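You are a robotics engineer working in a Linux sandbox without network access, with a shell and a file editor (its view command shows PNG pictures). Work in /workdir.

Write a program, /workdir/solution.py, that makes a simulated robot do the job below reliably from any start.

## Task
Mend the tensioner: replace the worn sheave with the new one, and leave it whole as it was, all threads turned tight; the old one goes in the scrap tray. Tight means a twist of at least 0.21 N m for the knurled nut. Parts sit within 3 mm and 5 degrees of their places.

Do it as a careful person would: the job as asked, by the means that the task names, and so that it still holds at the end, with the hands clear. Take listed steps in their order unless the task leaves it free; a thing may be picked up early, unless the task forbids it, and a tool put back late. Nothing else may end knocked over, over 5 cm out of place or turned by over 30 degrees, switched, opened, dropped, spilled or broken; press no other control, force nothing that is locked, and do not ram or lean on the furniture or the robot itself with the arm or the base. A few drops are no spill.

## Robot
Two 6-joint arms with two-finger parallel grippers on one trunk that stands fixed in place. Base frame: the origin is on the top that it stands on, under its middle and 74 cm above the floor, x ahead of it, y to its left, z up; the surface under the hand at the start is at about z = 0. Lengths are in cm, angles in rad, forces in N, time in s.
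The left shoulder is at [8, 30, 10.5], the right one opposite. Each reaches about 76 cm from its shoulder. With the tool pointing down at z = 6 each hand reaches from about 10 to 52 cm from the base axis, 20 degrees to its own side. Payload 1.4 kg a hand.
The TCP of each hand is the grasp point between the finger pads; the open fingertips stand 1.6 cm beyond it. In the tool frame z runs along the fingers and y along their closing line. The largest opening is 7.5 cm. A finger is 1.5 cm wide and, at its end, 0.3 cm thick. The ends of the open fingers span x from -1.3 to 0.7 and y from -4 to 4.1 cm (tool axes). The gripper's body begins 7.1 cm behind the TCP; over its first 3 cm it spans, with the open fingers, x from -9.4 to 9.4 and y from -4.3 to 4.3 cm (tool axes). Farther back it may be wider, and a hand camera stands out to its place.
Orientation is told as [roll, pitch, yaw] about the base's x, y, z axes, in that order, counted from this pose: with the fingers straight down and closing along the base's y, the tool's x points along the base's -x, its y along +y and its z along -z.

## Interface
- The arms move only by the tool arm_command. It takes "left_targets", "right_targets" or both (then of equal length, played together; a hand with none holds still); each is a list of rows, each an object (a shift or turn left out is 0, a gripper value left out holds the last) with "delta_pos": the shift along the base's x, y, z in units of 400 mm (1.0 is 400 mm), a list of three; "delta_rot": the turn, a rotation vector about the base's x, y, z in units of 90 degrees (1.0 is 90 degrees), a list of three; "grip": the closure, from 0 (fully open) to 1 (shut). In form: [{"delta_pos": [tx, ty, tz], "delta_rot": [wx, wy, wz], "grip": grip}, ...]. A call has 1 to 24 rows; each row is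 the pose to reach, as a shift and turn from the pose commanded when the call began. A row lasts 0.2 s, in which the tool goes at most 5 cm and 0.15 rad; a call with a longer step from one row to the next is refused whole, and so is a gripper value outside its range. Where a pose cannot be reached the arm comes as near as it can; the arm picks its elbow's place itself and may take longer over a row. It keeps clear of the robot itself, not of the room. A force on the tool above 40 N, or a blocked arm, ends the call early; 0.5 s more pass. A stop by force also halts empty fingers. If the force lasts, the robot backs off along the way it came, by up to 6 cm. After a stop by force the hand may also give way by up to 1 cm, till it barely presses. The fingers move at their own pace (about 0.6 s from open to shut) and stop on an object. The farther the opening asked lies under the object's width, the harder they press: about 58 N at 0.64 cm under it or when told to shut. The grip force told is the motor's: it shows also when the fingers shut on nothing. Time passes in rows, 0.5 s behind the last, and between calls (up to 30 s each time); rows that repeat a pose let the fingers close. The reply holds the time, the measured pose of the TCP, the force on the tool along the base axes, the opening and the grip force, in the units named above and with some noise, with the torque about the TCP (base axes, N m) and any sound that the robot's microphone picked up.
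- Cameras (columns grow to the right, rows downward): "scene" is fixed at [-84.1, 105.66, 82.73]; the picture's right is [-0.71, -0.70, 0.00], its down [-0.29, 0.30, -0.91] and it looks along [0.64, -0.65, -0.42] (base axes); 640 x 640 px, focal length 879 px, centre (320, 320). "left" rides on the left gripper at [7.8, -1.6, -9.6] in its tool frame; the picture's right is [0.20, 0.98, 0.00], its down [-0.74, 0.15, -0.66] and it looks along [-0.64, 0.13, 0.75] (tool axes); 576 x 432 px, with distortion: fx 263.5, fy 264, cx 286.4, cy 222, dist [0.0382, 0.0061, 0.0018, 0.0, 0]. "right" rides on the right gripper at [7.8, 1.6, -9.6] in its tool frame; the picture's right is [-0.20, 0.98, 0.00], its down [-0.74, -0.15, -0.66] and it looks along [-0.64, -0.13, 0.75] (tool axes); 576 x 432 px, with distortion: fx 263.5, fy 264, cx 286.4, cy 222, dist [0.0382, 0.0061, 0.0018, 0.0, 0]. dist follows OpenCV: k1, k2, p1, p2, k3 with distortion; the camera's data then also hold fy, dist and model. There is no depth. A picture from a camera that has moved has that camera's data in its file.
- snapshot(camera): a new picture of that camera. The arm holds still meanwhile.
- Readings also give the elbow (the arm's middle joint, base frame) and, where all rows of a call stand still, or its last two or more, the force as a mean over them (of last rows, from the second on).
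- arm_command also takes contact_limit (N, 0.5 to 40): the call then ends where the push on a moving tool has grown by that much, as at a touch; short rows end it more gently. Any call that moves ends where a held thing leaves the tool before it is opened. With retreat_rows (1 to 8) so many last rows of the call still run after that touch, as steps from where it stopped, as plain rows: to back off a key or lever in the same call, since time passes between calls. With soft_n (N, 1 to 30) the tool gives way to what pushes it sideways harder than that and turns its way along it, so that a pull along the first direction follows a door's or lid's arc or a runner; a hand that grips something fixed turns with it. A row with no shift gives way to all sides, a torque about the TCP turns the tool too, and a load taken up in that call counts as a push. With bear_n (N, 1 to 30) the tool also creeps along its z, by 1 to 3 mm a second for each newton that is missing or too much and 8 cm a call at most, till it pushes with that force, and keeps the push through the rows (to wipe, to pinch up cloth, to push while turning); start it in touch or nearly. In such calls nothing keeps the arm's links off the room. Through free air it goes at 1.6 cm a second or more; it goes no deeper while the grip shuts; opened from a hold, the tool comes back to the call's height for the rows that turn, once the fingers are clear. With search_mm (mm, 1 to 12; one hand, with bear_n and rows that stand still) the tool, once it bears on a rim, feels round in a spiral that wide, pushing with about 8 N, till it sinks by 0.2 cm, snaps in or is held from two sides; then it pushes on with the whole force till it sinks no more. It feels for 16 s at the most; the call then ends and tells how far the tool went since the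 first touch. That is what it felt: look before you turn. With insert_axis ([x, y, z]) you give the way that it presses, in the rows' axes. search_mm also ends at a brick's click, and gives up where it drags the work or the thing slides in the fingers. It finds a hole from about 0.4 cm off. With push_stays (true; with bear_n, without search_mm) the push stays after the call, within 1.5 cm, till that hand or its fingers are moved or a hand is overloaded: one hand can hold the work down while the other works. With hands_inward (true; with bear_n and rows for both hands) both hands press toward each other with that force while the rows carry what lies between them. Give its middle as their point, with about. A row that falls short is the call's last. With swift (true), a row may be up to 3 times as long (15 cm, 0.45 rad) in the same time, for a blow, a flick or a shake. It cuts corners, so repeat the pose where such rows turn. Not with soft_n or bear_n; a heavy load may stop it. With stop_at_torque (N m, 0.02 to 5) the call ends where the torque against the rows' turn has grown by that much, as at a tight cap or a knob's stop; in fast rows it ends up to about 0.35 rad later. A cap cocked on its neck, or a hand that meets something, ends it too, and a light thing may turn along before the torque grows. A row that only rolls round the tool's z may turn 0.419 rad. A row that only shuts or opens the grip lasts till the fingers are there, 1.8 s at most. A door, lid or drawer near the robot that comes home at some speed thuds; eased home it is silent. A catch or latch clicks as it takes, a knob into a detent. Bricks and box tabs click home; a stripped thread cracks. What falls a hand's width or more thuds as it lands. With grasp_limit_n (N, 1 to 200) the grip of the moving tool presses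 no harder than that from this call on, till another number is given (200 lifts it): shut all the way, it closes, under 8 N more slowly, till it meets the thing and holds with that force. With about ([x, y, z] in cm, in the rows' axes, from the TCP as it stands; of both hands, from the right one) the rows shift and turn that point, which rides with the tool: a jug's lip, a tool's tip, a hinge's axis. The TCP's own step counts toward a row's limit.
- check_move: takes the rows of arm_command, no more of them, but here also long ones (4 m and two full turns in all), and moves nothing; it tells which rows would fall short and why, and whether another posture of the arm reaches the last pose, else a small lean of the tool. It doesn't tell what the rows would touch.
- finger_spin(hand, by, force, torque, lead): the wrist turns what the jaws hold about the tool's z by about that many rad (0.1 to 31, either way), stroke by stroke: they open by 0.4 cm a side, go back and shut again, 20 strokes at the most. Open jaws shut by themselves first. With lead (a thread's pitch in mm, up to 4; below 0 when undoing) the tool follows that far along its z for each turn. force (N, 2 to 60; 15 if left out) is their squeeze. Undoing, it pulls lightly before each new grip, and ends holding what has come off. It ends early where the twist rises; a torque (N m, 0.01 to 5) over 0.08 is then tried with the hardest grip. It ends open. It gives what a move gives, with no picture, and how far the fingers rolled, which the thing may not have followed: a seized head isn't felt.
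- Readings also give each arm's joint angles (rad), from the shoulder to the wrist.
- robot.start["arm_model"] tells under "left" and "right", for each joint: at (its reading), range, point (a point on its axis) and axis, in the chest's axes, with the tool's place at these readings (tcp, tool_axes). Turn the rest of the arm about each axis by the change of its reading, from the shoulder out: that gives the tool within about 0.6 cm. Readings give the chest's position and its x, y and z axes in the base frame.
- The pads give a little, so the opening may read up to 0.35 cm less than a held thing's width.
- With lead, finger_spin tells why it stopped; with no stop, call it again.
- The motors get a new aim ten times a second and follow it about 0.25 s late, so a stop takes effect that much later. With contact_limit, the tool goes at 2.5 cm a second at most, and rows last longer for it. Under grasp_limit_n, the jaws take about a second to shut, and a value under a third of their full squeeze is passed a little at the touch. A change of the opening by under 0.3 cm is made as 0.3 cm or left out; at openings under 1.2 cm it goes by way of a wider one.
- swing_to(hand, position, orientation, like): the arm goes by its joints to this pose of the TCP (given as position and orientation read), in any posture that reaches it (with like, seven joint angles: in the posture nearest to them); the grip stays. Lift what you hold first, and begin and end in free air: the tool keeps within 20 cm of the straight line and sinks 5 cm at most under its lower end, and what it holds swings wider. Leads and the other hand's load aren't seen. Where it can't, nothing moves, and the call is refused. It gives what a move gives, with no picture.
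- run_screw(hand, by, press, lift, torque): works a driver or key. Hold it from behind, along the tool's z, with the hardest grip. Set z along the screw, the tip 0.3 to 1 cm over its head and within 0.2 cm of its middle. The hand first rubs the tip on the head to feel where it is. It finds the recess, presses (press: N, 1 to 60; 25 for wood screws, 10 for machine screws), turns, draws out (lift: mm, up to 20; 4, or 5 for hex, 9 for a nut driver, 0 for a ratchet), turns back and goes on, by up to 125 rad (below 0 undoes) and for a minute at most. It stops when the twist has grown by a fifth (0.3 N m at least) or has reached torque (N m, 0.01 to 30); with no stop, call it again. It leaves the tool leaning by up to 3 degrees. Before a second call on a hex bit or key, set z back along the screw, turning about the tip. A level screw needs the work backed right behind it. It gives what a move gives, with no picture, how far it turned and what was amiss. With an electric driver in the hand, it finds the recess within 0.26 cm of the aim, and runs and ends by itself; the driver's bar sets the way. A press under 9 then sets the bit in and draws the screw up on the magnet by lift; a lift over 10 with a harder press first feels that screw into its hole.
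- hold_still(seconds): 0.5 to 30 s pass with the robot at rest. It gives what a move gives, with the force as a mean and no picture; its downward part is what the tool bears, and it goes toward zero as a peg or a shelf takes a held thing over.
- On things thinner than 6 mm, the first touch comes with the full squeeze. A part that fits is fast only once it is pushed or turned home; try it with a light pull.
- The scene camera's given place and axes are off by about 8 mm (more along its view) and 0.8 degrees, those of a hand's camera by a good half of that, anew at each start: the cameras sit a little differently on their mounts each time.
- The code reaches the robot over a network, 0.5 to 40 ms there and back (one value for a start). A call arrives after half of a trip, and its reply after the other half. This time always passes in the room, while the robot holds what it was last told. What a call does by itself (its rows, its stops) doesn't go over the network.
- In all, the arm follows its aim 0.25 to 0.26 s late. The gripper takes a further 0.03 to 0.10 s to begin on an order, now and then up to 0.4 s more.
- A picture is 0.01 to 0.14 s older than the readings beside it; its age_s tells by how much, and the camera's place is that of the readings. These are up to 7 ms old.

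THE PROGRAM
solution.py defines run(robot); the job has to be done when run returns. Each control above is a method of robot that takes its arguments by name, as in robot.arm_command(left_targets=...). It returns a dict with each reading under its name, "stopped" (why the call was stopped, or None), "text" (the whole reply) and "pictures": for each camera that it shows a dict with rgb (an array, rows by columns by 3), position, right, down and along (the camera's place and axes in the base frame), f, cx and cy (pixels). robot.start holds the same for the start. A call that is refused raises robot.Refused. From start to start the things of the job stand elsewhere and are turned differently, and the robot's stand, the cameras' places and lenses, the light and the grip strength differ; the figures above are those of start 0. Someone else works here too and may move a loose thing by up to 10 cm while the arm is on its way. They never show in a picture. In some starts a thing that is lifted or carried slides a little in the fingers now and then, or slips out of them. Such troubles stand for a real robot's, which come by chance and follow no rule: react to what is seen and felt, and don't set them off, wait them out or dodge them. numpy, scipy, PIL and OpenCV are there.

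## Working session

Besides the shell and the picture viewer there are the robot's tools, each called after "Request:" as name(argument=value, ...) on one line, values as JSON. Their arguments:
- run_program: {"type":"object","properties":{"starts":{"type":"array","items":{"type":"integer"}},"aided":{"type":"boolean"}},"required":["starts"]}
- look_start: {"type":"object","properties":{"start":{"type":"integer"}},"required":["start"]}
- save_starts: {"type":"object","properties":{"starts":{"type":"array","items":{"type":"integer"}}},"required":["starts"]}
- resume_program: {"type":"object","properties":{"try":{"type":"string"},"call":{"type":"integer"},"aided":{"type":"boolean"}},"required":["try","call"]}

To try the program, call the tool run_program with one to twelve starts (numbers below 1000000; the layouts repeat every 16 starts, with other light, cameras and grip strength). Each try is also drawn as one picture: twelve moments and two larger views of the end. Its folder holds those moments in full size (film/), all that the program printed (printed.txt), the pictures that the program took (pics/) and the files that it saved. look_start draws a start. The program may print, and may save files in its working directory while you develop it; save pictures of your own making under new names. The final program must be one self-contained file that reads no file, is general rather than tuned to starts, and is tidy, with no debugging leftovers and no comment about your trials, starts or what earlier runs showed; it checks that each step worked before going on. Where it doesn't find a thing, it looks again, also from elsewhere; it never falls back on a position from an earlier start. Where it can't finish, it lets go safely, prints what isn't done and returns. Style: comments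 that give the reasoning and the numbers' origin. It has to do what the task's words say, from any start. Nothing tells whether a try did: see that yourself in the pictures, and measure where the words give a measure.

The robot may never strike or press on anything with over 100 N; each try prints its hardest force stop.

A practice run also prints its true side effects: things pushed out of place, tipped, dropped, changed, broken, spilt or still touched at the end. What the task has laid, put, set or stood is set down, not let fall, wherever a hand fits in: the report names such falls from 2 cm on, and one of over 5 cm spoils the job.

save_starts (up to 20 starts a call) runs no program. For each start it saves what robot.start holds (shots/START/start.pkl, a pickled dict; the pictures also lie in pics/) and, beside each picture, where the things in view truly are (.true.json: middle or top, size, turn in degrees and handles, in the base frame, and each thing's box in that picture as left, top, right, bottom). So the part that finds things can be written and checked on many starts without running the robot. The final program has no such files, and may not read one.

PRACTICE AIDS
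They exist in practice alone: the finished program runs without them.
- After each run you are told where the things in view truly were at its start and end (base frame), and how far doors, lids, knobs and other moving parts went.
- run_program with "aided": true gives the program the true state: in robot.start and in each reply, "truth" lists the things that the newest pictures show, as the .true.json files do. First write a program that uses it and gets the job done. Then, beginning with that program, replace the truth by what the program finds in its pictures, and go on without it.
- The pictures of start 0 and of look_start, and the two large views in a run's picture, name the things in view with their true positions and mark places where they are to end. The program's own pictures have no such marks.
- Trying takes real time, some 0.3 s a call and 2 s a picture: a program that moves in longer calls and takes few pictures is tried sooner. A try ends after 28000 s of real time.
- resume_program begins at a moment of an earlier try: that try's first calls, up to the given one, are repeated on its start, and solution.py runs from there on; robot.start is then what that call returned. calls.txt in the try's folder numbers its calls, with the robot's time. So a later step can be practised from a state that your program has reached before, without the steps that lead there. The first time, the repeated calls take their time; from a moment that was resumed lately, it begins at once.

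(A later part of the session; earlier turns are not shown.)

View /workdir/pics/scenes0.png

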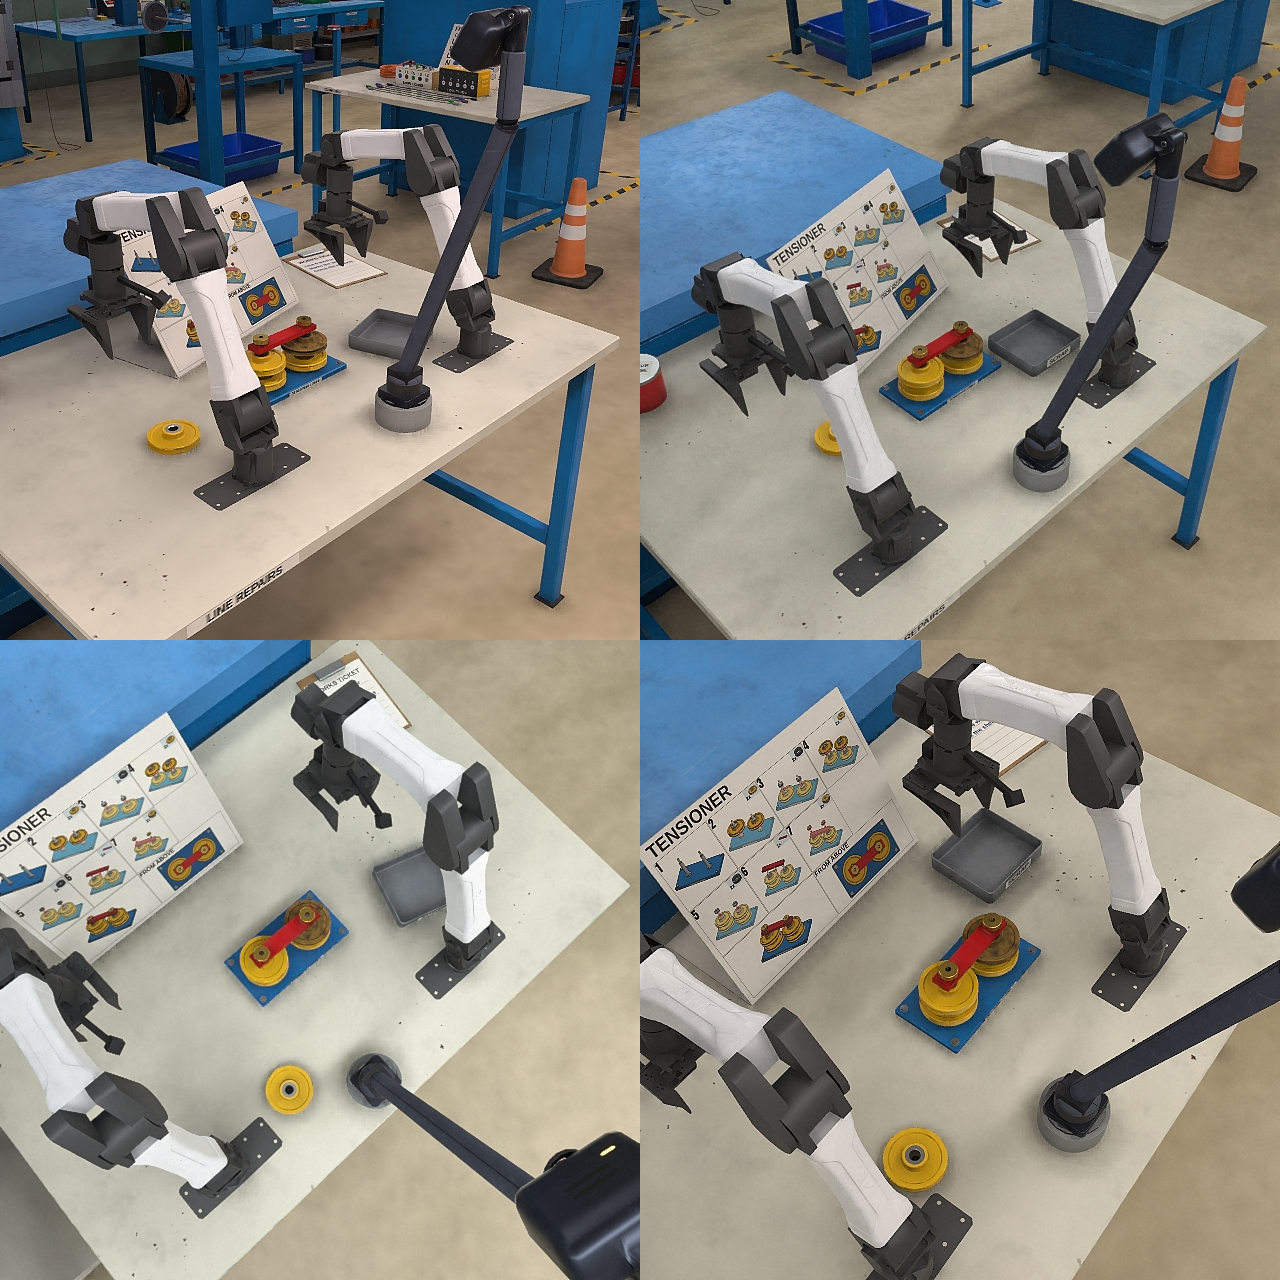

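View /workdir/pics/scenes1.png

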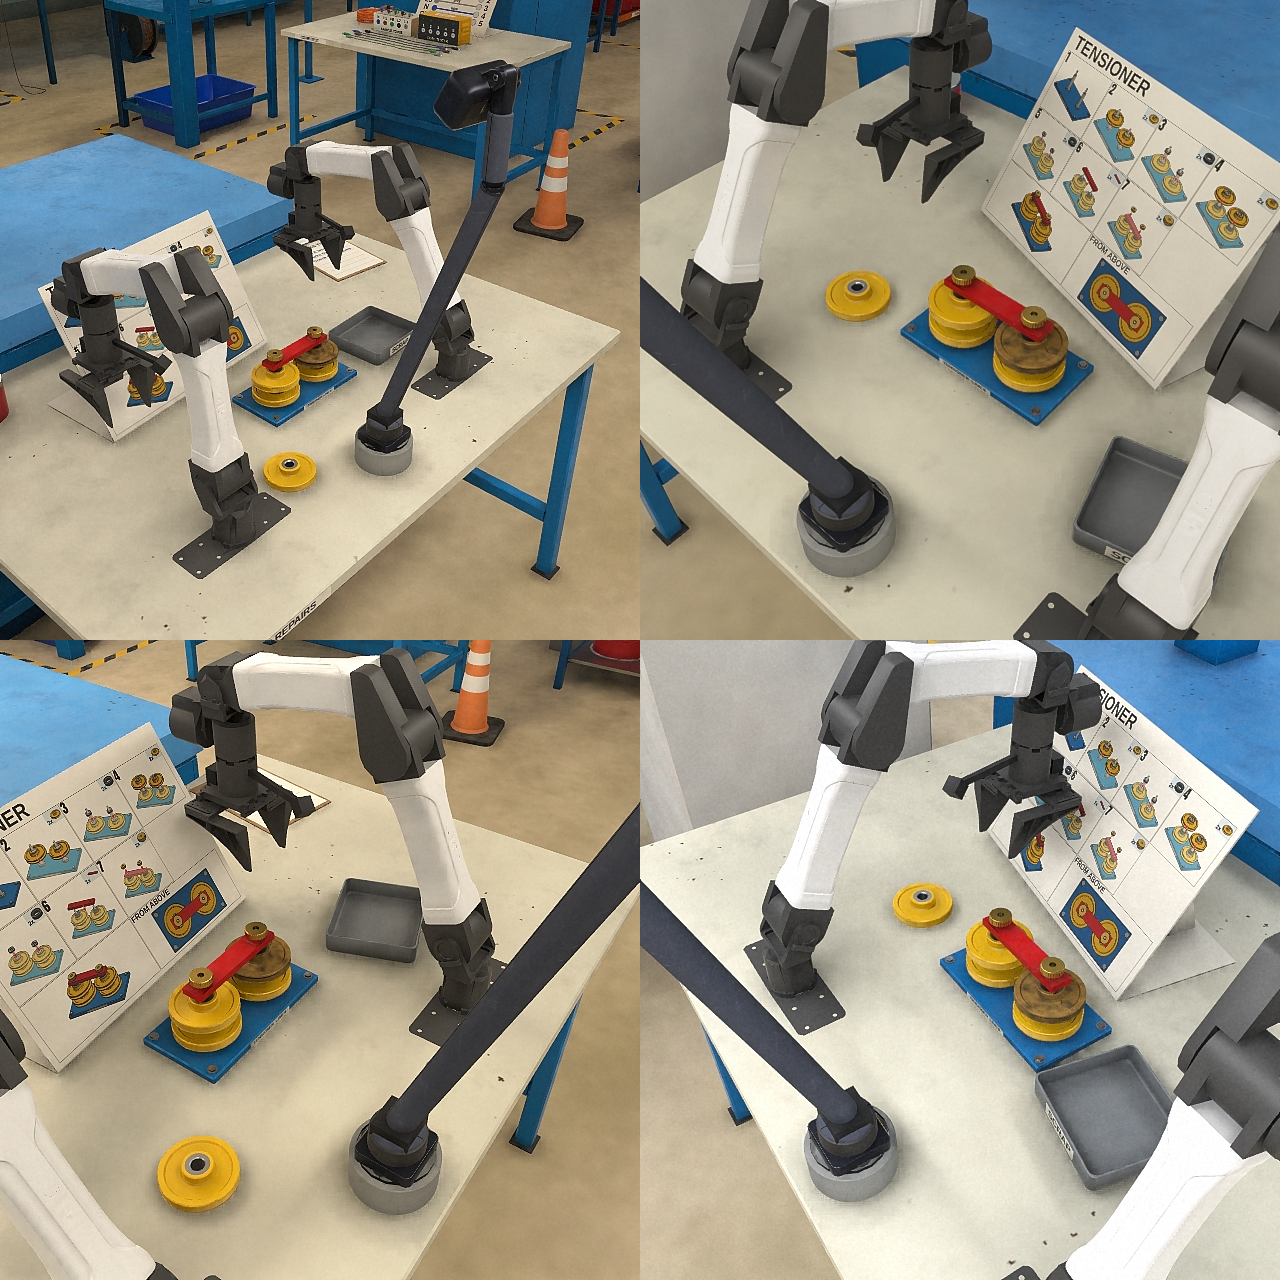

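View /workdir/pics/scenes2.png

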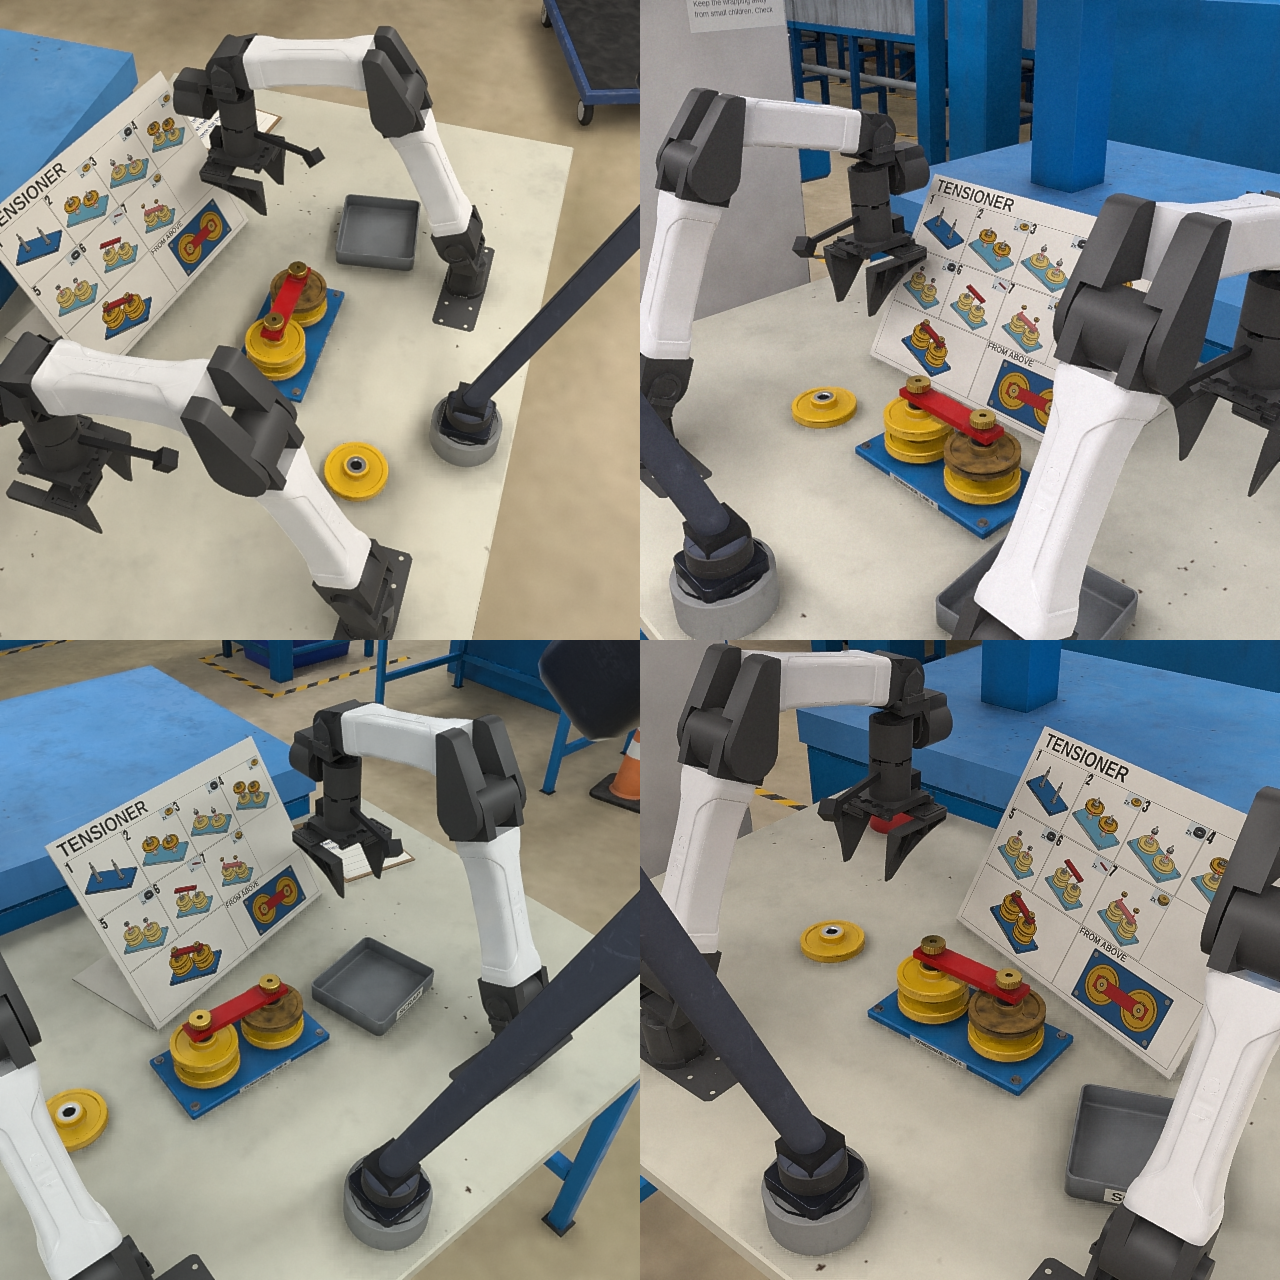

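View /workdir/pics/scenes3.png

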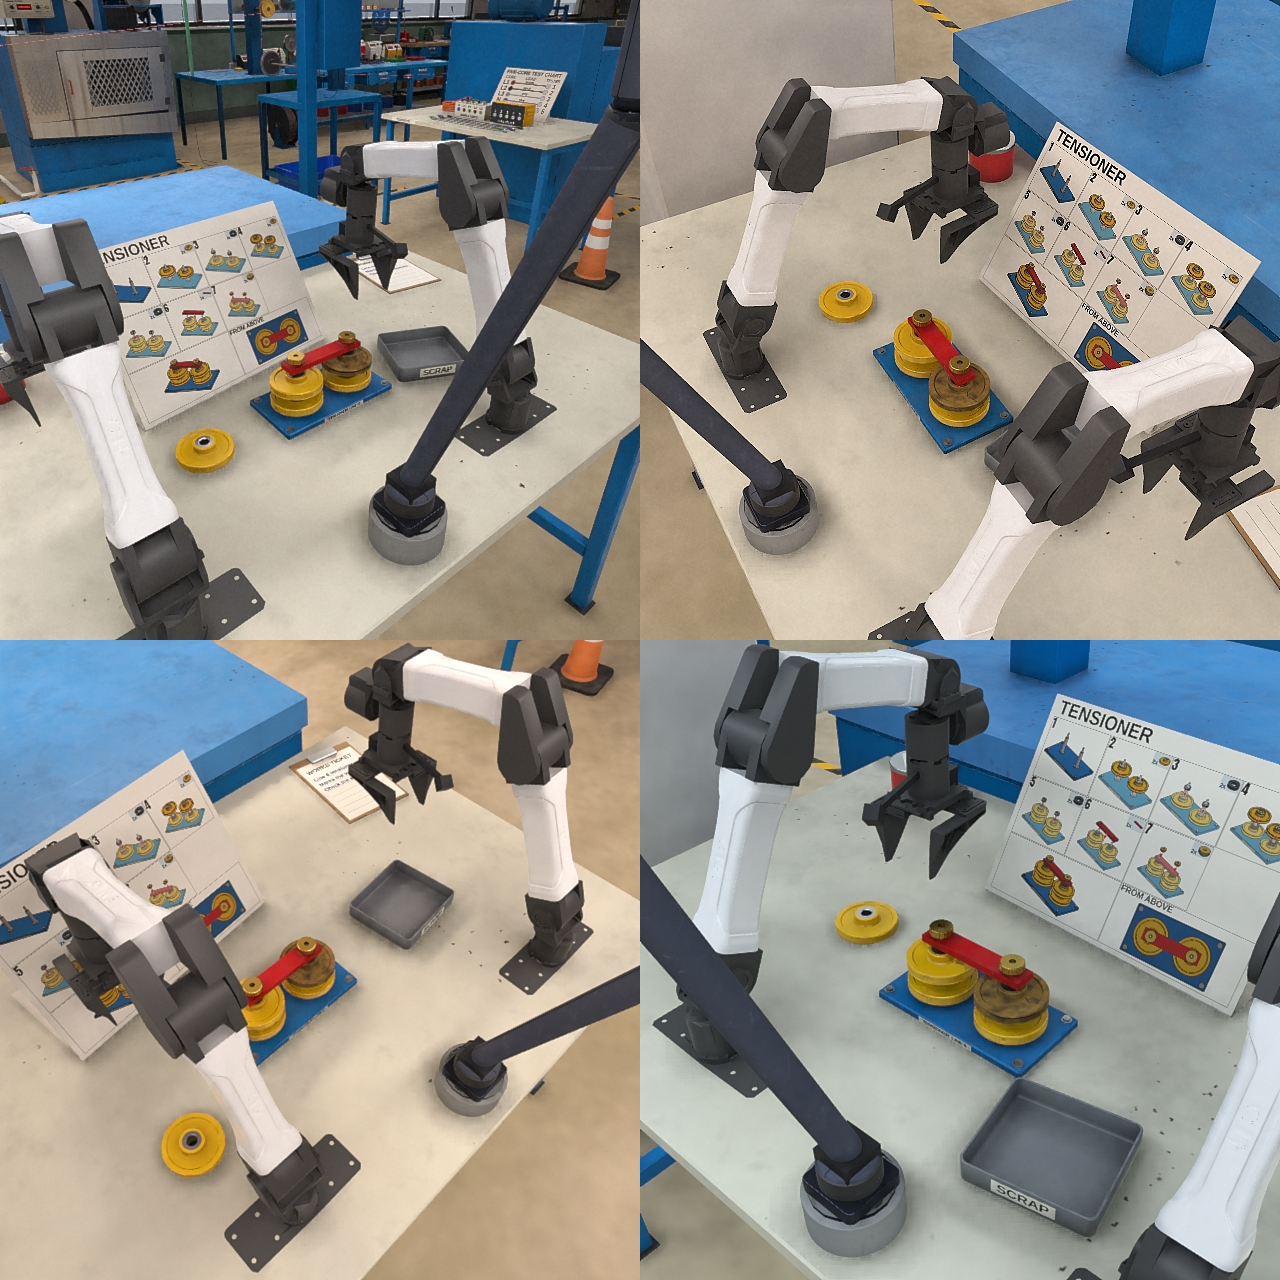

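```bash
mkdir -p /workdir/dev && cd /workdir && cat > dev/explore1.py <<'EOF'
import numpy as np, pickle, os, time
from scipy.spatial.transform import Rotation as Rot
R0=np.diag([-1.,1,-1])
def pose(r,h):
    return np.array(r[h+'_position'],float), Rot.from_euler('xyz',r[h+'_orientation']).as_matrix()@R0
def ori(yaw,tilt=0):
    return Rot.from_euler('z',yaw,degrees=True).as_matrix()@Rot.from_euler('y',-tilt,degrees=True).as_matrix()@R0
def run(robot):
    print(os.getcwd(), os.listdir('.'), dir(robot))
    print(robot.start.keys())
    print(robot.start.get('truth'))
    S={'r':robot.start}
    cmd={h:list(pose(robot.start,h)) for h in('left','right')}
    log=[]
    def go(h,p,R,grip=None):
        p0,Rc=cmd[h]
        d=np.array(p)-p0; w=Rot.from_matrix(R@Rc.T).as_rotvec()
        n=int(max(2,np.ceil(np.linalg.norm(d)/3),np.ceil(np.linalg.norm(w)/0.12)))
        rows=[]
        for i in range(1,n+1):
            row={'delta_pos':list(d*i/n/40),'delta_rot':list(w*i/n/(np.pi/2))}
            if grip is not None: row['grip']=grip
            rows.append(row)
        t=time.time()
        r=robot.arm_command(**{h+'_targets':rows})
        cmd[h]=[np.array(p,float),R]
        pp,RR=pose(r,h)
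        print(h,'cmd',p,'err',np.round(pp-p,2),np.round(np.degrees(Rot.from_matrix(RR@R.T).as_rotvec()),2),r['stopped'],r[h+'_ft_force'],list(r.get('pictures',{}).keys()),time.time()-t)
        S['r']=r
        return r
    def snap(c):
        t=time.time()
        r=robot.snapshot(camera=c)
        print('snap',time.time()-t, list(r.keys()))
        log.append(r)
        return r
    r=go('right',[30,-25,18],ori(0)); print(r['text'])
    go('right',[25.5,-0.5,18],ori(0)); r=snap('right'); print(r['text']); print(r.get('truth'))
    go('right',[25.5,-0.5,14],ori(0)); snap('right')
    go('right',[25.5,-0.5,14],ori(56)); snap('right')
    go('right',[25.5,-0.5,14],ori(90)); snap('right')
    go('right',[25.5,-0.5,18],ori(56)); snap('right')
    go('right',[20,-8,14],ori(56,-20)); snap('right')
    go('right',[21,-7,12],ori(56,30)); snap('right')
    go('right',[21,-5,16],ori(20,40)); snap('right')
    go('right',[24,-22,14],ori(20,0)); snap('right')
    go('left',[23.2,32.9,12],ori(0)); snap('left')
    go('left',[23.2,32.9,5],ori(0)); snap('left')
    go('left',[23.2,32.9,5],ori(0),grip=0.5); snap('left')
    go('left',[23.2,32.9,5],ori(0),grip=1); snap('left')
    go('left',[20,32.9,5],ori(0,30),grip=0); snap('left')
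    go('left',[25,30,18],ori(0,0),grip=0); 
    go('left',[25.5,10.5,15],ori(-45,0),grip=0); snap('left')
    snap('scene')
    pickle.dump(log,open('log.pkl','wb'))
EOF
cp dev/explore1.py solution.py
```

```text
(no output)
```

Request:
run_program(starts=[0], aided=true)

```text
start 0: the program ran to its end; ended at 26 s after 33 calls; force stops 0; side effects: sb nut0 is still touched; picture: runs/002_start0/film.png
truly, at the start (base frame, cm): sheave middle [25.5, 10.5, 3.0], turned -90.0 degrees; sheave middle [25.5, -0.5, 3.0], turned -90.0 degrees; sheave middle [25.5, 10.5, 6.3], turned -90.0 degrees; shaft spacer middle [25.5, 10.5, 8.0], turned -90.0 degrees; sheave middle [23.2, 32.9, 1.2], turned 83.0 degrees; shaft spacer middle [25.5, -0.5, 8.0], turned -90.0 degrees; tie bar middle [25.5, 5.0, 9.0], turned -90.0 degrees; knurled nut middle [25.5, 10.5, 10.2], turned -90.0 degrees; knurled nut middle [25.5, -0.5, 10.2], turned -90.0 degrees; worn sheave middle [25.5, -0.5, 6.3], turned -90.0 degrees; scrap top [21.2, -21.8, 0.4], turned -73.0 degrees; scrap tray middle [21.2, -21.8, 1.6], turned -73.0 degrees; repair clipboard middle [58.0, -43.0, 0.6], turned -99.0 degrees; tensioner leaflet middle [53.3, 1.0, 13.3], turned -78.0 degrees
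truly, at the end (base frame, cm): sheave middle [25.5, 10.5, 3.0], turned -90.0 degrees; sheave middle [25.5, -0.5, 3.0], turned -90.0 degrees; sheave middle [25.5, 10.5, 6.3], turned -90.0 degrees; sheave middle [23.2, 32.9, 1.2], turned 83.0 degrees; shaft spacer middle [25.5, -0.5, 8.0], turned -90.0 degrees; tie bar middle [25.5, 5.0, 9.0], turned -90.0 degrees; knurled nut middle [25.5, 10.5, 10.2], turned -90.0 degrees; knurled nut middle [25.5, -0.5, 10.2], turned -90.0 degrees; worn sheave middle [25.5, -0.5, 6.3], turned -90.0 degrees; scrap top [21.2, -21.8, 0.4], turned -73.0 degrees; scrap tray middle [21.2, -21.8, 1.6], turned -73.0 degrees; tensioner leaflet middle [53.3, 1.0, 13.3], turned -78.0 degrees; repair clipboard middle [58.0, -43.0, 0.6], turned -99.0 degrees
pped', 'text', 'taken', 'truth', 'pictures']
right cmd [25.5, -0.5, 14] err [  3.21 -17.3   -0.26] [ 0.06  0.23 -0.27] None [1.8, 1.9, 1.7] [] 0.4084334373474121
snap 0.593299150466919 ['stopped', 'text', 'taken', 'truth', 'pictures']
right cmd [25.5, -0.5, 18] err [  3.18 -17.18  -0.4 ] [ 0.43 -0.29  0.21] None [3.0, 2.3, 1.4] [] 0.39792609214782715
snap 0.41770505905151367 ['stopped', 'text', 'taken', 'truth', 'pictures']
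right cmd [20, -8, 14] err [  7.42 -11.55   2.36] [13.16 -8.37  0.12] None [1.7, 1.8, 1.0] [] 0.2661564350128174
snap 0.44426727294921875 ['stopped', 'text', 'taken', 'truth', 'pictures']
right cmd [21, -7, 12] err [  7.24 -11.72   2.54] [12.48 -8.28 -0.03] None [3.5, 1.8, 3.3] [] 0.5864200592041016
snap 1.152919054031372 ['stopped', 'text', 'taken', 'truth', 'pictures']
right cmd [21, -5, 16] err [  7.17 -11.63   2.38] [  5.16 -14.52   0.11] None [3.1, -1.5, 1.9] [] 0.48883914947509766
snap 0.6728320121765137 ['stopped', 'text', 'taken', 'truth', 'pictures']
right cmd [24, -22, 14] err [  7.35 -11.5    2.52] [  5.42 -14.85   0.11] None [-7.6, 3.2, -6.1] [] 0.46251988410949707
snap 0.5731611251831055 ['stopped', 'text', 'taken', 'truth', 'pictures']
left cmd [23.2, 32.9, 12] err [ 0.26 -0.27 -0.09] [-0.12 -0.29 -0.29] None [5.7, 0.0, 4.5] [] 0.45297932624816895
snap 0.6541173458099365 ['stopped', 'text', 'taken', 'truth', 'pictures']
left cmd [23.2, 32.9, 5] err [-0.04 -0.15  0.18] [-0.   -0.17 -0.11] None [3.0, -0.6, 2.3] [] 0.31664490699768066
snap 0.41063785552978516 ['stopped', 'text', 'taken', 'truth', 'pictures']
left cmd [23.2, 32.9, 5] err [-0.04 -0.17  0.18] [-0.11 -0.11 -0.11] None [-0.6, -1.6, 0.3] [] 0.2871513366699219
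snap 0.4051954746246338 ['stopped', 'text', 'taken', 'truth', 'pictures']
left cmd [23.2, 32.9, 5] err [-0.05 -0.17  0.16] [-0.11  0.   -0.06] None [-0.9, 0.5, 0.0] [] 0.29384326934814453
snap 0.4041321277618408 ['stopped', 'text', 'taken', 'truth', 'pictures']
left cmd [20, 32.9, 5] err [ 2.63 -0.02  0.08] [ 0.22 24.61  0.07] None [1.6, -1.0, 0.8] [] 0.28502440452575684
snap 0.407717227935791 ['stopped', 'text', 'taken', 'truth', 'pictures']
left cmd [25, 30, 18] err [ 0.71  1.   -4.5 ] [-0.27 13.52 -0.08] None [-3.0, 0.4, -1.6] [] 0.3583359718322754
left cmd [25.5, 10.5, 15] err [ 1.78  6.04 -2.73] [20.86  8.31 -1.82] None [-0.8, 19.1, 0.1] [] 0.7444608211517334
snap 0.5497937202453613 ['stopped', 'text', 'taken', 'truth', 'pictures']
snap 0.5033552646636963 ['stopped', 'text', 'taken', 'truth', 'pictures']
```

```bash
cd /workdir; ls -R runs/002_start0 | head -80; cat runs/002_start0/printed.txt | cut -c1-900; cat runs/002_start0/calls.txt | cut -c1-300
```

```text
runs/002_start0:
calls.txt
film
film.png
log.pkl
pics
printed.txt
solution.py

runs/002_start0/film:
00_0s.png
01_6s.png
02_6s.png
03_12s.png
04_12s.png
05_18s.png
06_18s.png
07_24s.png
08_24s.png
09_26s.png
10_26s.png
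11_26s.png

runs/002_start0/pics:
000_left.json
000_left.png
000_right.json
000_right.png
000_scene.json
000_scene.png
003_right.json
003_right.png
005_right.json
005_right.png
008_right.json
008_right.png
010_right.json
010_right.png
012_right.json
012_right.png
014_right.json
014_right.png
017_right.json
017_right.png
019_right.json
019_right.png
021_right.json
021_right.png
024_left.json
024_left.png
026_left.json
026_left.png
028_left.json
028_left.png
030_left.json
030_left.png
032_left.json
032_left.png
036_left.json
036_left.png
037_scene.json
037_scene.png
/workdir/runs/002_start0 ['.link', 'solution.py', 'printed.txt', 'pics'] ['Refused', '__class__', '__delattr__', '__dict__', '__dir__', '__doc__', '__eq__', '__firstlineno__', '__format__', '__ge__', '__getattr__', '__getattribute__', '__getstate__', '__gt__', '__hash__', '__init__', '__init_subclass__', '__le__', '__lt__', '__module__', '__ne__', '__new__', '__reduce__', '__reduce_ex__', '__repr__', '__setattr__', '__sizeof__', '__static_attributes__', '__str__', '__subclasshook__', '__weakref__', '_answer', '_n', 'start']
dict_keys(['stopped', 'text', 't', 'left_position', 'left_orientation', 'left_ft_force', 'left_ft_torque', 'left_grip_width', 'left_finger_force', 'left_joint angles', 'left_elbow', 'right_position', 'right_orientation', 'right_ft_force', 'right_ft_torque', 'right_grip_width', 'right_finger_force', 'right_joint angles', 'right_elbow', 'chest position', 'chest axes', 'truth', 'pictures', 'arm_model'])
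[{'name': 'sheave', 'centre': [25.5, 10.5, 3.0], 'size': [9.0, 9.0, 2.4], 'yaw': -90.0, 'tilt': 0, 'foot_top_z': [1.8, 4.2]}, {'name': 'sheave', 'centre': [25.5, -0.5, 3.0], 'size': [9.0, 9.0, 2.4], 'yaw': -90.0, 'tilt': 0, 'foot_top_z': [1.8, 4.2]}, {'name': 'sheave', 'centre': [25.5, 10.5, 6.3], 'size': [9.0, 9.0, 2.4], 'yaw': -90.0, 'tilt': 0, 'foot_top_z': [5.1, 7.5]}, {'name': 'shaft spacer', 'centre': [25.5, 10.5, 8.0], 'size': [2.7, 2.7, 0.9], 'yaw': -90.0, 'tilt': 0, 'foot_top_z': [7.5, 8.4]}, {'name': 'sheave', 'centre': [23.2, 32.9, 1.2], 'size': [9.0, 9.0, 2.4], 'yaw': 83.0, 'tilt': 0, 'foot_top_z': [0.0, 2.4]}, {'name': 'shaft spacer', 'centre': [25.5, -0.5, 8.0], 'size': [2.7, 2.7, 0.9], 'yaw': -90.0, 'tilt': 0, 'foot_top_z': [7.5, 8.4]}, {'name': 'tie bar', 'centre': [25.5, 5.0, 9.0], 'size': [15.0, 3.0, 1.0], 'yaw': -90.0, 'tilt': 0, 'foot_top_z': [8.5, 9.5]}, {'name': 'kn
right cmd [30, -25, 18] err [ 0.24 -0.01 -0.19] [ 0.29 -0.4  -0.11] None [-0.9, -1.4, -1.1] [] 0.44272756576538086
t: 1.6
left_position: [39.63, 29.59, 11.41]
left_orientation: [-0.005, 0.025, 0.0]
left_ft_force: [0.9, 0.3, 1.5]
left_ft_torque: [-0.01, 0.04, 0.01]
left_grip_width: 7.49
left_finger_force: 0.1
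left_joint angles: [0.009, 0.447, 0.0, 1.325, 1.395, 1.566, 0.009]
left_elbow: [19.42, 29.9, 34.29]
right_position: [30.24, -25.01, 17.81]
right_orientation: [0.005, -0.007, -0.002]
right_ft_force: [-0.9, -1.4, -1.1]
right_ft_torque: [0.11, -0.11, 0.02]
right_grip_width: 7.49
right_finger_force: 0.1
right_joint angles: [0.169, 0.082, 0.0, 1.527, 1.525, 1.567, 0.171]
right_elbow: [10.1, -29.3, 36.8]
right joints allow a turn about the tool's z of: [1.396, -1.745]
chest position: [0.01, -0.02, 10.51]
chest axes: [[1.0, 0.0, 0.0], [0.0, 1.0, 0.0], [0.0, 0.0, 1.0]]
right cmd [25.5, -0.5, 18] err [  3.07 -17.12  -0.16] [ 0.63 -0.23  0.  ] None [-3.4, -2.1, -2.2] [] 0.3232698440551758
snap 0.7750809192657471 ['stopped', 'text', 'taken', 'truth', 'pictures']
taken
[{'name': 'sheave', 'centre': [25.5, 10.5, 3.0], 'size': [9.0, 9.0, 2.4], 'yaw': -90.0, 'tilt': 0, 'foot_top_z': [1.8, 4.2]}, {'name': 'sheave', 'centre': [25.5, -0.5, 3.0], 'size': [9.0, 9.0, 2.4], 'yaw': -90.0, 'tilt': 0, 'foot_top_z': [1.8, 4.2]}, {'name': 'sheave', 'centre': [25.5, 10.5, 6.3], 'size': [9.0, 9.0, 2.4], 'yaw': -90.0, 'tilt': 0, 'foot_top_z': [5.1, 7.5]}, {'name': 'shaft spacer', 'centre': [25.5, 10.5, 8.0], 'size': [2.7, 2.7, 0.9], 'yaw': -90.0, 'tilt': 0, 'foot_top_z': [7.5, 8.4]}, {'name': 'sheave', 'centre': [23.2, 32.9, 1.2], 'size': [9.0, 9.0, 2.4], 'yaw': 83.0, 'tilt': 0, 'foot_top_z': [0.0, 2.4]}, {'name': 'shaft spacer', 'centre': [25.5, -0.5, 8.0], 'size': [2.7, 2.7, 0.9], 'yaw': -90.0, 'tilt': 0, 'foot_top_z': [7.5, 8.4]}, {'name': 'tie bar', 'centre': [25.5, 5.0, 9.0], 'size': [15.0, 3.0, 1.0], 'yaw': -90.0, 'tilt': 0, 'foot_top_z': [8.5, 9.5]}, {'name': 'kn
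right cmd [25.5, -0.5, 14] err [  3.13 -17.14  -0.22] [ 0.4   0.29 -0.  ] None [5.3, 2.0, 2.5] [] 0.272000789642334
snap 0.425661563873291 ['stopped', 'text', 'taken', 'truth', 'pictures']
right cmd [25.5, -0.5, 14] err [  3.32 -17.19  -0.23] [ 0.16  0.03 -0.25] None [1.2, -0.6, 0.9] [] 0.59588623046875
snap 0.7817418575286865 ['stopped', 'text', 'taken', 'truth', 'pictures']
right cmd [25.5, -0.5, 14] err [  3.21 -17.3   -0.26] [ 0.06  0.23 -0.27] None [1.8, 1.9, 1.7] [] 0.4084334373474121
snap 0.593299150466919 ['stopped', 'text', 'taken', 'truth', 'pictures']
right cmd [25.5, -0.5, 18] err [  3.18 -17.18  -0.4 ] [ 0.43 -0.29  0.21] None [3.0, 2.3, 1.4] [] 0.39792609214782715
snap 0.41770505905151367 ['stopped', 'text', 'taken', 'truth', 'pictures']
right cmd [20, -8, 14] err [  7.42 -11.55   2.36] [13.16 -8.37  0.12] None [1.7, 1.8, 1.0] [] 0.2661564350128174
snap 0.44426727294921875 ['stopped', 'text', 'taken', 'truth', 'pictures']
right cmd [21, -7, 12] err [  7.24 -11.72   2.54] [12.48 -8.28 -0.03] None [3.5, 1.8, 3.3] [] 0.5864200592041016
snap 1.152919054031372 ['stopped', 'text', 'taken', 'truth', 'pictures']
right cmd [21, -5, 16] err [  7.17 -11.63   2.38] [  5.16 -14.52   0.11] None [3.1, -1.5, 1.9] [] 0.48883914947509766
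snap 0.6728320121765137 ['stopped', 'text', 'taken', 'truth', 'pictures']
right cmd [24, -22, 14] err [  7.35 -11.5    2.52] [  5.42 -14.85   0.11] None [-7.6, 3.2, -6.1] [] 0.46251988410949707
snap 0.5731611251831055 ['stopped', 'text', 'taken', 'truth', 'pictures']
left cmd [23.2, 32.9, 12] err [ 0.26 -0.27 -0.09] [-0.12 -0.29 -0.29] None [5.7, 0.0, 4.5] [] 0.45297932624816895
snap 0.6541173458099365 ['stopped', 'text', 'taken', 'truth', 'pictures']
left cmd [23.2, 32.9, 5] err [-0.04 -0.15  0.18] [-0.   -0.17 -0.11] None [3.0, -0.6, 2.3] [] 0.31664490699768066
snap 0.41063785552978516 ['stopped', 'text', 'taken', 'truth', 'pictures']
left cmd [23.2, 32.9, 5] err [-0.04 -0.17  0.18] [-0.11 -0.11 -0.11] None [-0.6, -1.6, 0.3] [] 0.2871513366699219
snap 0.4051954746246338 ['stopped', 'text', 'taken', 'truth', 'pictures']
left cmd [23.2, 32.9, 5] err [-0.05 -0.17  0.16] [-0.11  0.   -0.06] None [-0.9, 0.5, 0.0] [] 0.29384326934814453
snap 0.4041321277618408 ['stopped', 'text', 'taken', 'truth', 'pictures']
left cmd [20, 32.9, 5] err [ 2.63 -0.02  0.08] [ 0.22 24.61  0.07] None [1.6, -1.0, 0.8] [] 0.28502440452575684
snap 0.407717227935791 ['stopped', 'text', 'taken', 'truth', 'pictures']
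left cmd [25, 30, 18] err [ 0.71  1.   -4.5 ] [-0.27 13.52 -0.08] None [-3.0, 0.4, -1.6] [] 0.3583359718322754
left cmd [25.5, 10.5, 15] err [ 1.78  6.04 -2.73] [20.86  8.31 -1.82] None [-0.8, 19.1, 0.1] [] 0.7444608211517334
snap 0.5497937202453613 ['stopped', 'text', 'taken', 'truth', 'pictures']
snap 0.5033552646636963 ['stopped', 'text', 'taken', 'truth', 'pictures']
1 1.6 s arm_command
2 2.7 s arm_command
3 2.7 s snapshot
4 3.7 s arm_command
5 3.7 s snapshot
6 6.0 s arm_command
7 6.1 s snapshot
8 7.6 s arm_command
9 7.7 s snapshot
10 9.2 s arm_command
11 9.2 s snapshot
12 10.2 s arm_command
13 10.2 s snapshot
14 12.4 s arm_command
15 12.5 s snapshot
16 14.3 s arm_command
17 14.3 s snapshot
18 16.1 s arm_command
19 16.1 s snapshot
20 17.9 s arm_command
21 17.9 s snapshot
22 19.0 s arm_command
23 19.1 s snapshot
24 20.2 s arm_command
25 20.2 s snapshot
26 21.4 s arm_command
27 21.4 s snapshot
28 22.3 s arm_command
29 22.4 s snapshot
30 23.7 s arm_command
31 25.6 s arm_command
32 25.7 s snapshot
33 25.7 s snapshot
```

View /workdir/runs/002_start0/film.png

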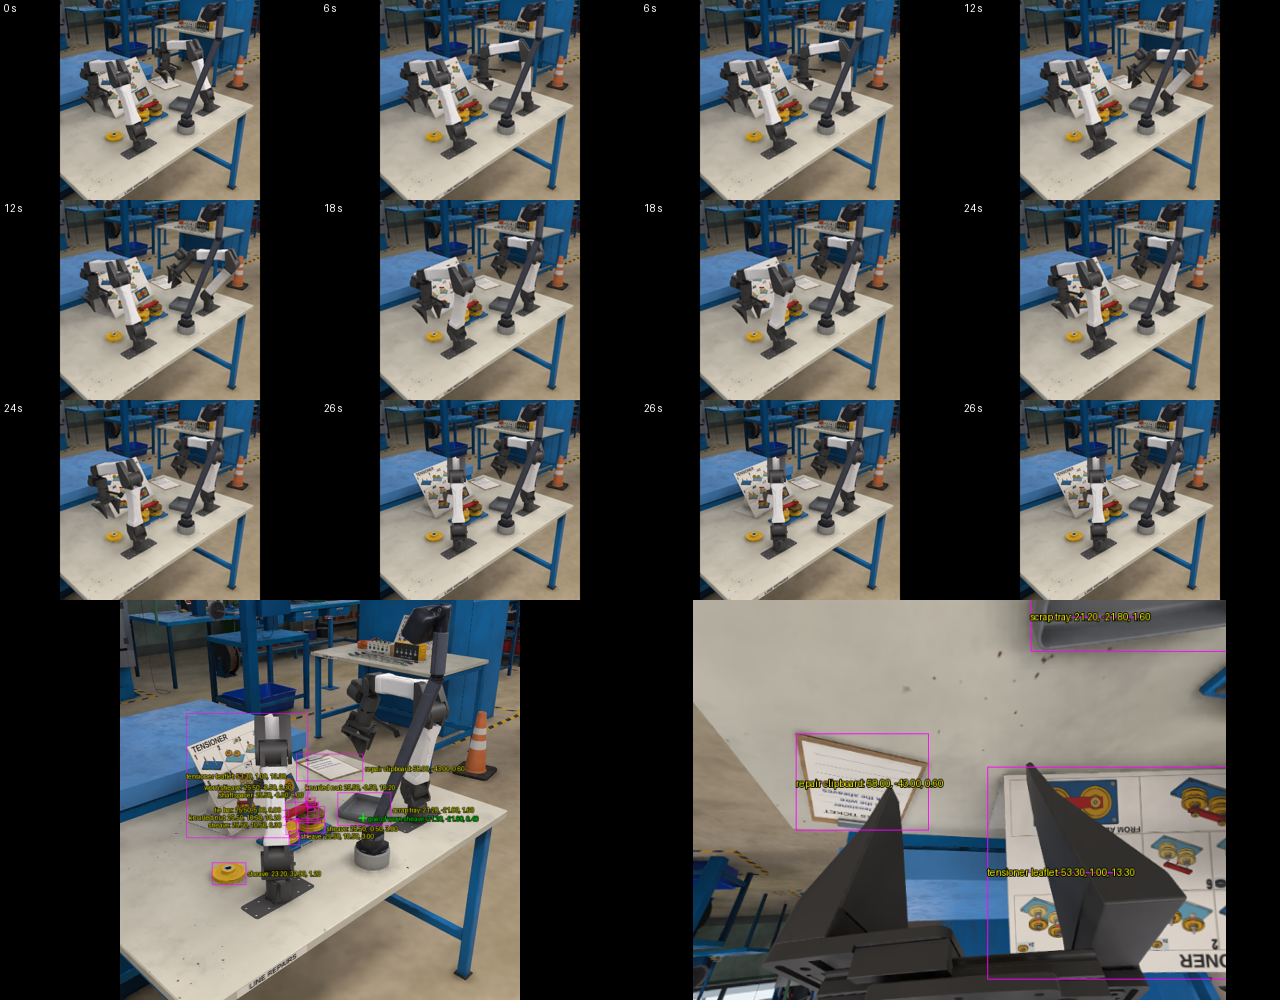

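```bash
cd /workdir && cat > dev/kin.py <<'EOF'
import numpy as np
from scipy.spatial.transform import Rotation as Rot
R0=np.diag([-1.,1,-1])
def rv(v): return Rot.from_rotvec(v).as_matrix()
def ori(yaw,tilt=0):
    return Rot.from_euler('z',yaw,degrees=True).as_matrix()@Rot.from_euler('y',-tilt,degrees=True).as_matrix()@R0
class Kin:
    def __init__(s,start,h):
        m=start['arm_model'][h]; k=[0,1,3,4,5,6]
        s.at=np.array(m['at'])[k]; s.rng=np.array(m['range'])[k]
        c=np.array(start['chest position'])
        s.pt=np.array(m['point'])[k]+c; s.ax=np.array(m['axis'])[k]; s.ax/=np.linalg.norm(s.ax,axis=1)[:,None]
        s.tcp=np.array(m['tcp'])+c; s.R=Rot.from_matrix(np.array(m['tool_axes']).T).as_matrix()
    def fk(s,q,jac=False):
        R=np.eye(3); t=np.zeros(3); A=[];P=[]
        for i in range(6):
            A.append(R@s.ax[i]); P.append(R@s.pt[i]+t)
            Ri=rv(s.ax[i]*(q[i]-s.at[i]))
            t=t+R@(s.pt[i]-Ri@s.pt[i]); R=R@Ri
        p=R@s.tcp+t; Rt=R@s.R
        if not jac: return p,Rt
        J=np.array([np.r_[np.cross(A[i],p-P[i]),A[i]] for i in range(6)]).T
        return p,Rt,J
    def ik(s,p,R,q=None):
        q=s.at.copy() if q is None else q.copy()
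        for _ in range(60):
            pp,RR,J=s.fk(q,True)
            e=np.r_[p-pp,20*Rot.from_matrix(R@RR.T).as_rotvec()]
            if np.linalg.norm(e)<1e-3: return q,True
            J[3:]*=20
            dq=np.linalg.solve(J.T@J+0.5*np.eye(6),J.T@e)
            q+=dq*min(1,0.4/np.abs(dq).max())
        return q,False
    def margin(s,q): return np.minimum(q-s.rng[:,0],s.rng[:,1]-q)
EOF
python3 -c "
import sys; sys.path.insert(0,'dev')
from kin import *
import pickle
d=pickle.load(open('shots/0/start.pkl','rb'))
k=Kin(d,'right')
print(k.fk(np.array([0.169, 0.082, 1.527, 1.525, 1.567, 0.171])))
for tilt in (0,5,10,20,30):
  print('tilt',tilt)
  for z in (1,4,8,10,12,14,16,18,20,24):
    ok=[]
    for r in np.arange(5,60,0.5):
        q,g=k.ik(np.array([6+r,-30,z]),ori(0,tilt))
        if g and k.margin(q).min()>0: ok.append(r)
    print('  z',z,(ok[0],ok[-1]) if ok else None, len(ok))
"
```

```text
(array([ 30.23959393, -25.05958044,  17.82941012]), array([[-0.99997363,  0.00192162,  0.00700279],
       [ 0.00195715,  0.99998523,  0.00506981],
       [-0.00699294,  0.00508338, -0.99996263]]))
tilt 0
  z 1 (np.float64(5.0), np.float64(46.5)) 84
  z 4 (np.float64(5.0), np.float64(45.5)) 82
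  z 8 (np.float64(5.0), np.float64(43.0)) 77
  z 10 (np.float64(5.0), np.float64(41.0)) 73
  z 12 (np.float64(6.0), np.float64(39.0)) 67
  z 14 (np.float64(8.5), np.float64(36.0)) 56
  z 16 (np.float64(12.5), np.float64(32.0)) 40
  z 18 (np.float64(21.5), np.float64(23.0)) 4
  z 20 None 0
  z 24 None 0
tilt 5
  z 1 (np.float64(5.0), np.float64(49.0)) 89
  z 4 (np.float64(5.0), np.float64(48.0)) 87
  z 8 (np.float64(5.0), np.float64(45.5)) 82
  z 10 (np.float64(5.0), np.float64(44.0)) 79
  z 12 (np.float64(5.5), np.float64(42.5)) 75
  z 14 (np.float64(7.5), np.float64(40.0)) 66
  z 16 (np.float64(10.5), np.float64(37.5)) 55
  z 18 (np.float64(14.5), np.float64(33.5)) 39
  z 20 None 0
  z 24 None 0
tilt 10
  z 1 (np.float64(5.0), np.float64(51.0)) 93
  z 4 (np.float64(5.0), np.float64(50.0)) 91
  z 8 (np.float64(5.0), np.float64(48.0)) 87
  z 10 (np.float64(5.0), np.float64(47.0)) 85
  z 12 (np.float64(5.0), np.float64(45.5)) 82
  z 14 (np.float64(7.0), np.float64(44.0)) 75
  z 16 (np.float64(9.0), np.float64(41.5)) 66
  z 18 (np.float64(12.0), np.float64(38.5)) 54
  z 20 (np.float64(16.0), np.float64(34.5)) 38
  z 24 None 0
tilt 20
  z 1 (np.float64(5.0), np.float64(55.5)) 102
  z 4 (np.float64(5.0), np.float64(54.5)) 100
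  z 8 (np.float64(5.0), np.float64(52.5)) 96
  z 10 (np.float64(5.0), np.float64(52.0)) 95
  z 12 (np.float64(5.0), np.float64(50.5)) 92
  z 14 (np.float64(5.5), np.float64(49.5)) 89
  z 16 (np.float64(7.0), np.float64(48.0)) 83
  z 18 (np.float64(9.0), np.float64(46.5)) 76
  z 20 (np.float64(11.0), np.float64(44.0)) 67
  z 24 (np.float64(17.5), np.float64(37.5)) 41
tilt 30
  z 1 (np.float64(6.0), np.float64(59.5)) 108
  z 4 (np.float64(5.0), np.float64(59.0)) 109
  z 8 (np.float64(5.0), np.float64(57.5)) 106
  z 10 (np.float64(5.0), np.float64(56.5)) 104
  z 12 (np.float64(5.0), np.float64(55.5)) 102
  z 14 (np.float64(5.0), np.float64(54.5)) 100
  z 16 (np.float64(5.5), np.float64(53.0)) 96
  z 18 (np.float64(6.5), np.float64(51.5)) 91
  z 20 (np.float64(8.0), np.float64(50.0)) 85
  z 24 (np.float64(11.5), np.float64(46.5)) 71
```

```bash
cd /workdir && cat > dev/base.py <<'EOF'
import pickle, os, time
def pose(r,h):
    return np.array(r[h+'_position'],float), Rot.from_euler('xyz',r[h+'_orientation']).as_matrix()@R0
class X:
    def __init__(s,robot):
        s.robot=robot; s.r=robot.start
        s.cmd={h:list(pose(robot.start,h)) for h in('left','right')}
        s.log=[]
        s.kin={h:Kin(robot.start,h) for h in('left','right')} if 'arm_model' in robot.start else None
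    def extra(s,r):
        return [l for l in r['text'].split('\n') if not (l.startswith(('t:','left_','right_','chest')) or 'joints allow' in l)]
    def rad(s,h,p,tilt=0,spin=0):
        b=np.array([6,30 if h=='left' else -30]); a=np.degrees(np.arctan2(p[1]-b[1],p[0]-b[0]))
        return ori(a,tilt)@rv([0,0,-np.radians(spin)])
    def go(s,h,p,R,grip=None,step=3,hold=0,**kw):
        p0,Rc=s.cmd[h]
        d=np.array(p)-p0; w=Rot.from_matrix(R@Rc.T).as_rotvec()
        n=int(max(1,np.ceil(np.linalg.norm(d)/step),np.ceil(np.linalg.norm(w)/0.12)))
        rows=[]
        for i in list(range(1,n+1))+[n]*hold:
            row={'delta_pos':list(d*i/n/40),'delta_rot':list(w*i/n/(np.pi/2))}
            if grip is not None: row['grip']=grip
            rows.append(row)
        r=s.robot.arm_command(**{h+'_targets':rows},**kw)
        s.cmd[h]=[np.array(p,float),R]
        pp,RR=pose(r,h)
        ex=s.extra(r)
        print(h,'t',r['t'],'cmd',np.round(p,2),'err',np.round(pp-p,2),np.round(np.degrees(Rot.from_matrix(RR@R.T).as_rotvec()),2),r['stopped'],r[h+'_ft_force'],r[h+'_grip_width'],ex)
        if np.linalg.norm(pp-p)>1.5 or r['stopped']: s.cmd[h]=[pp,RR]
        s.r=r
        return r
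    def snap(s,c,tag=''):
        r=s.robot.snapshot(camera=c)
        s.log.append(dict(cam=c,tag=tag,pic=r['pictures'][c],truth=r.get('truth'),read={k:v for k,v in s.r.items() if k not in('pictures','truth','text')}))
        return r
    def save(s): pickle.dump(s.log,open('log.pkl','wb'))
EOF
cat > dev/explore2.py <<'EOF'
def run(robot):
    x=X(robot); go=x.go; snap=x.snap; rad=x.rad
    h='right'
    def G(p,tilt=0,spin=0,**k): go(h,p,rad(h,p,tilt,spin),**k); snap(h)
    G([30,-25,16],10)
    G([22,-8,18],15)
    G([25.5,-0.5,16],10)
    G([25.5,-0.5,14],3)
    G([25.5,-0.5,14],3,-56)
    G([25.5,-0.5,14],3,34)
    G([21,-7,14],3,0)
    G([21,-7,13],30,0)
    G([19,-9,9],45,0)
    G([22,-14,16],10,0)
    G([20,-22,14],0,0)
    h='left'
    G([23.2,32.9,12])
    G([23.2,32.9,5])
    G([23.2,32.9,5],grip=0.3,hold=3)
    G([23.2,32.9,5],grip=0.6,hold=3)
    G([23.2,32.9,5],grip=1,hold=3)
    G([20,32.9,5],30,grip=0)
    G([17,32.5,4],50,grip=0)
    G([25,30,16],10)
    G([25.5,10.5,15],5)
    G([22,14,14],5)
    snap('scene')
    x.save()
EOF
cat dev/kin.py dev/base.py dev/explore2.py > solution.py
```

```text
(no output)
```

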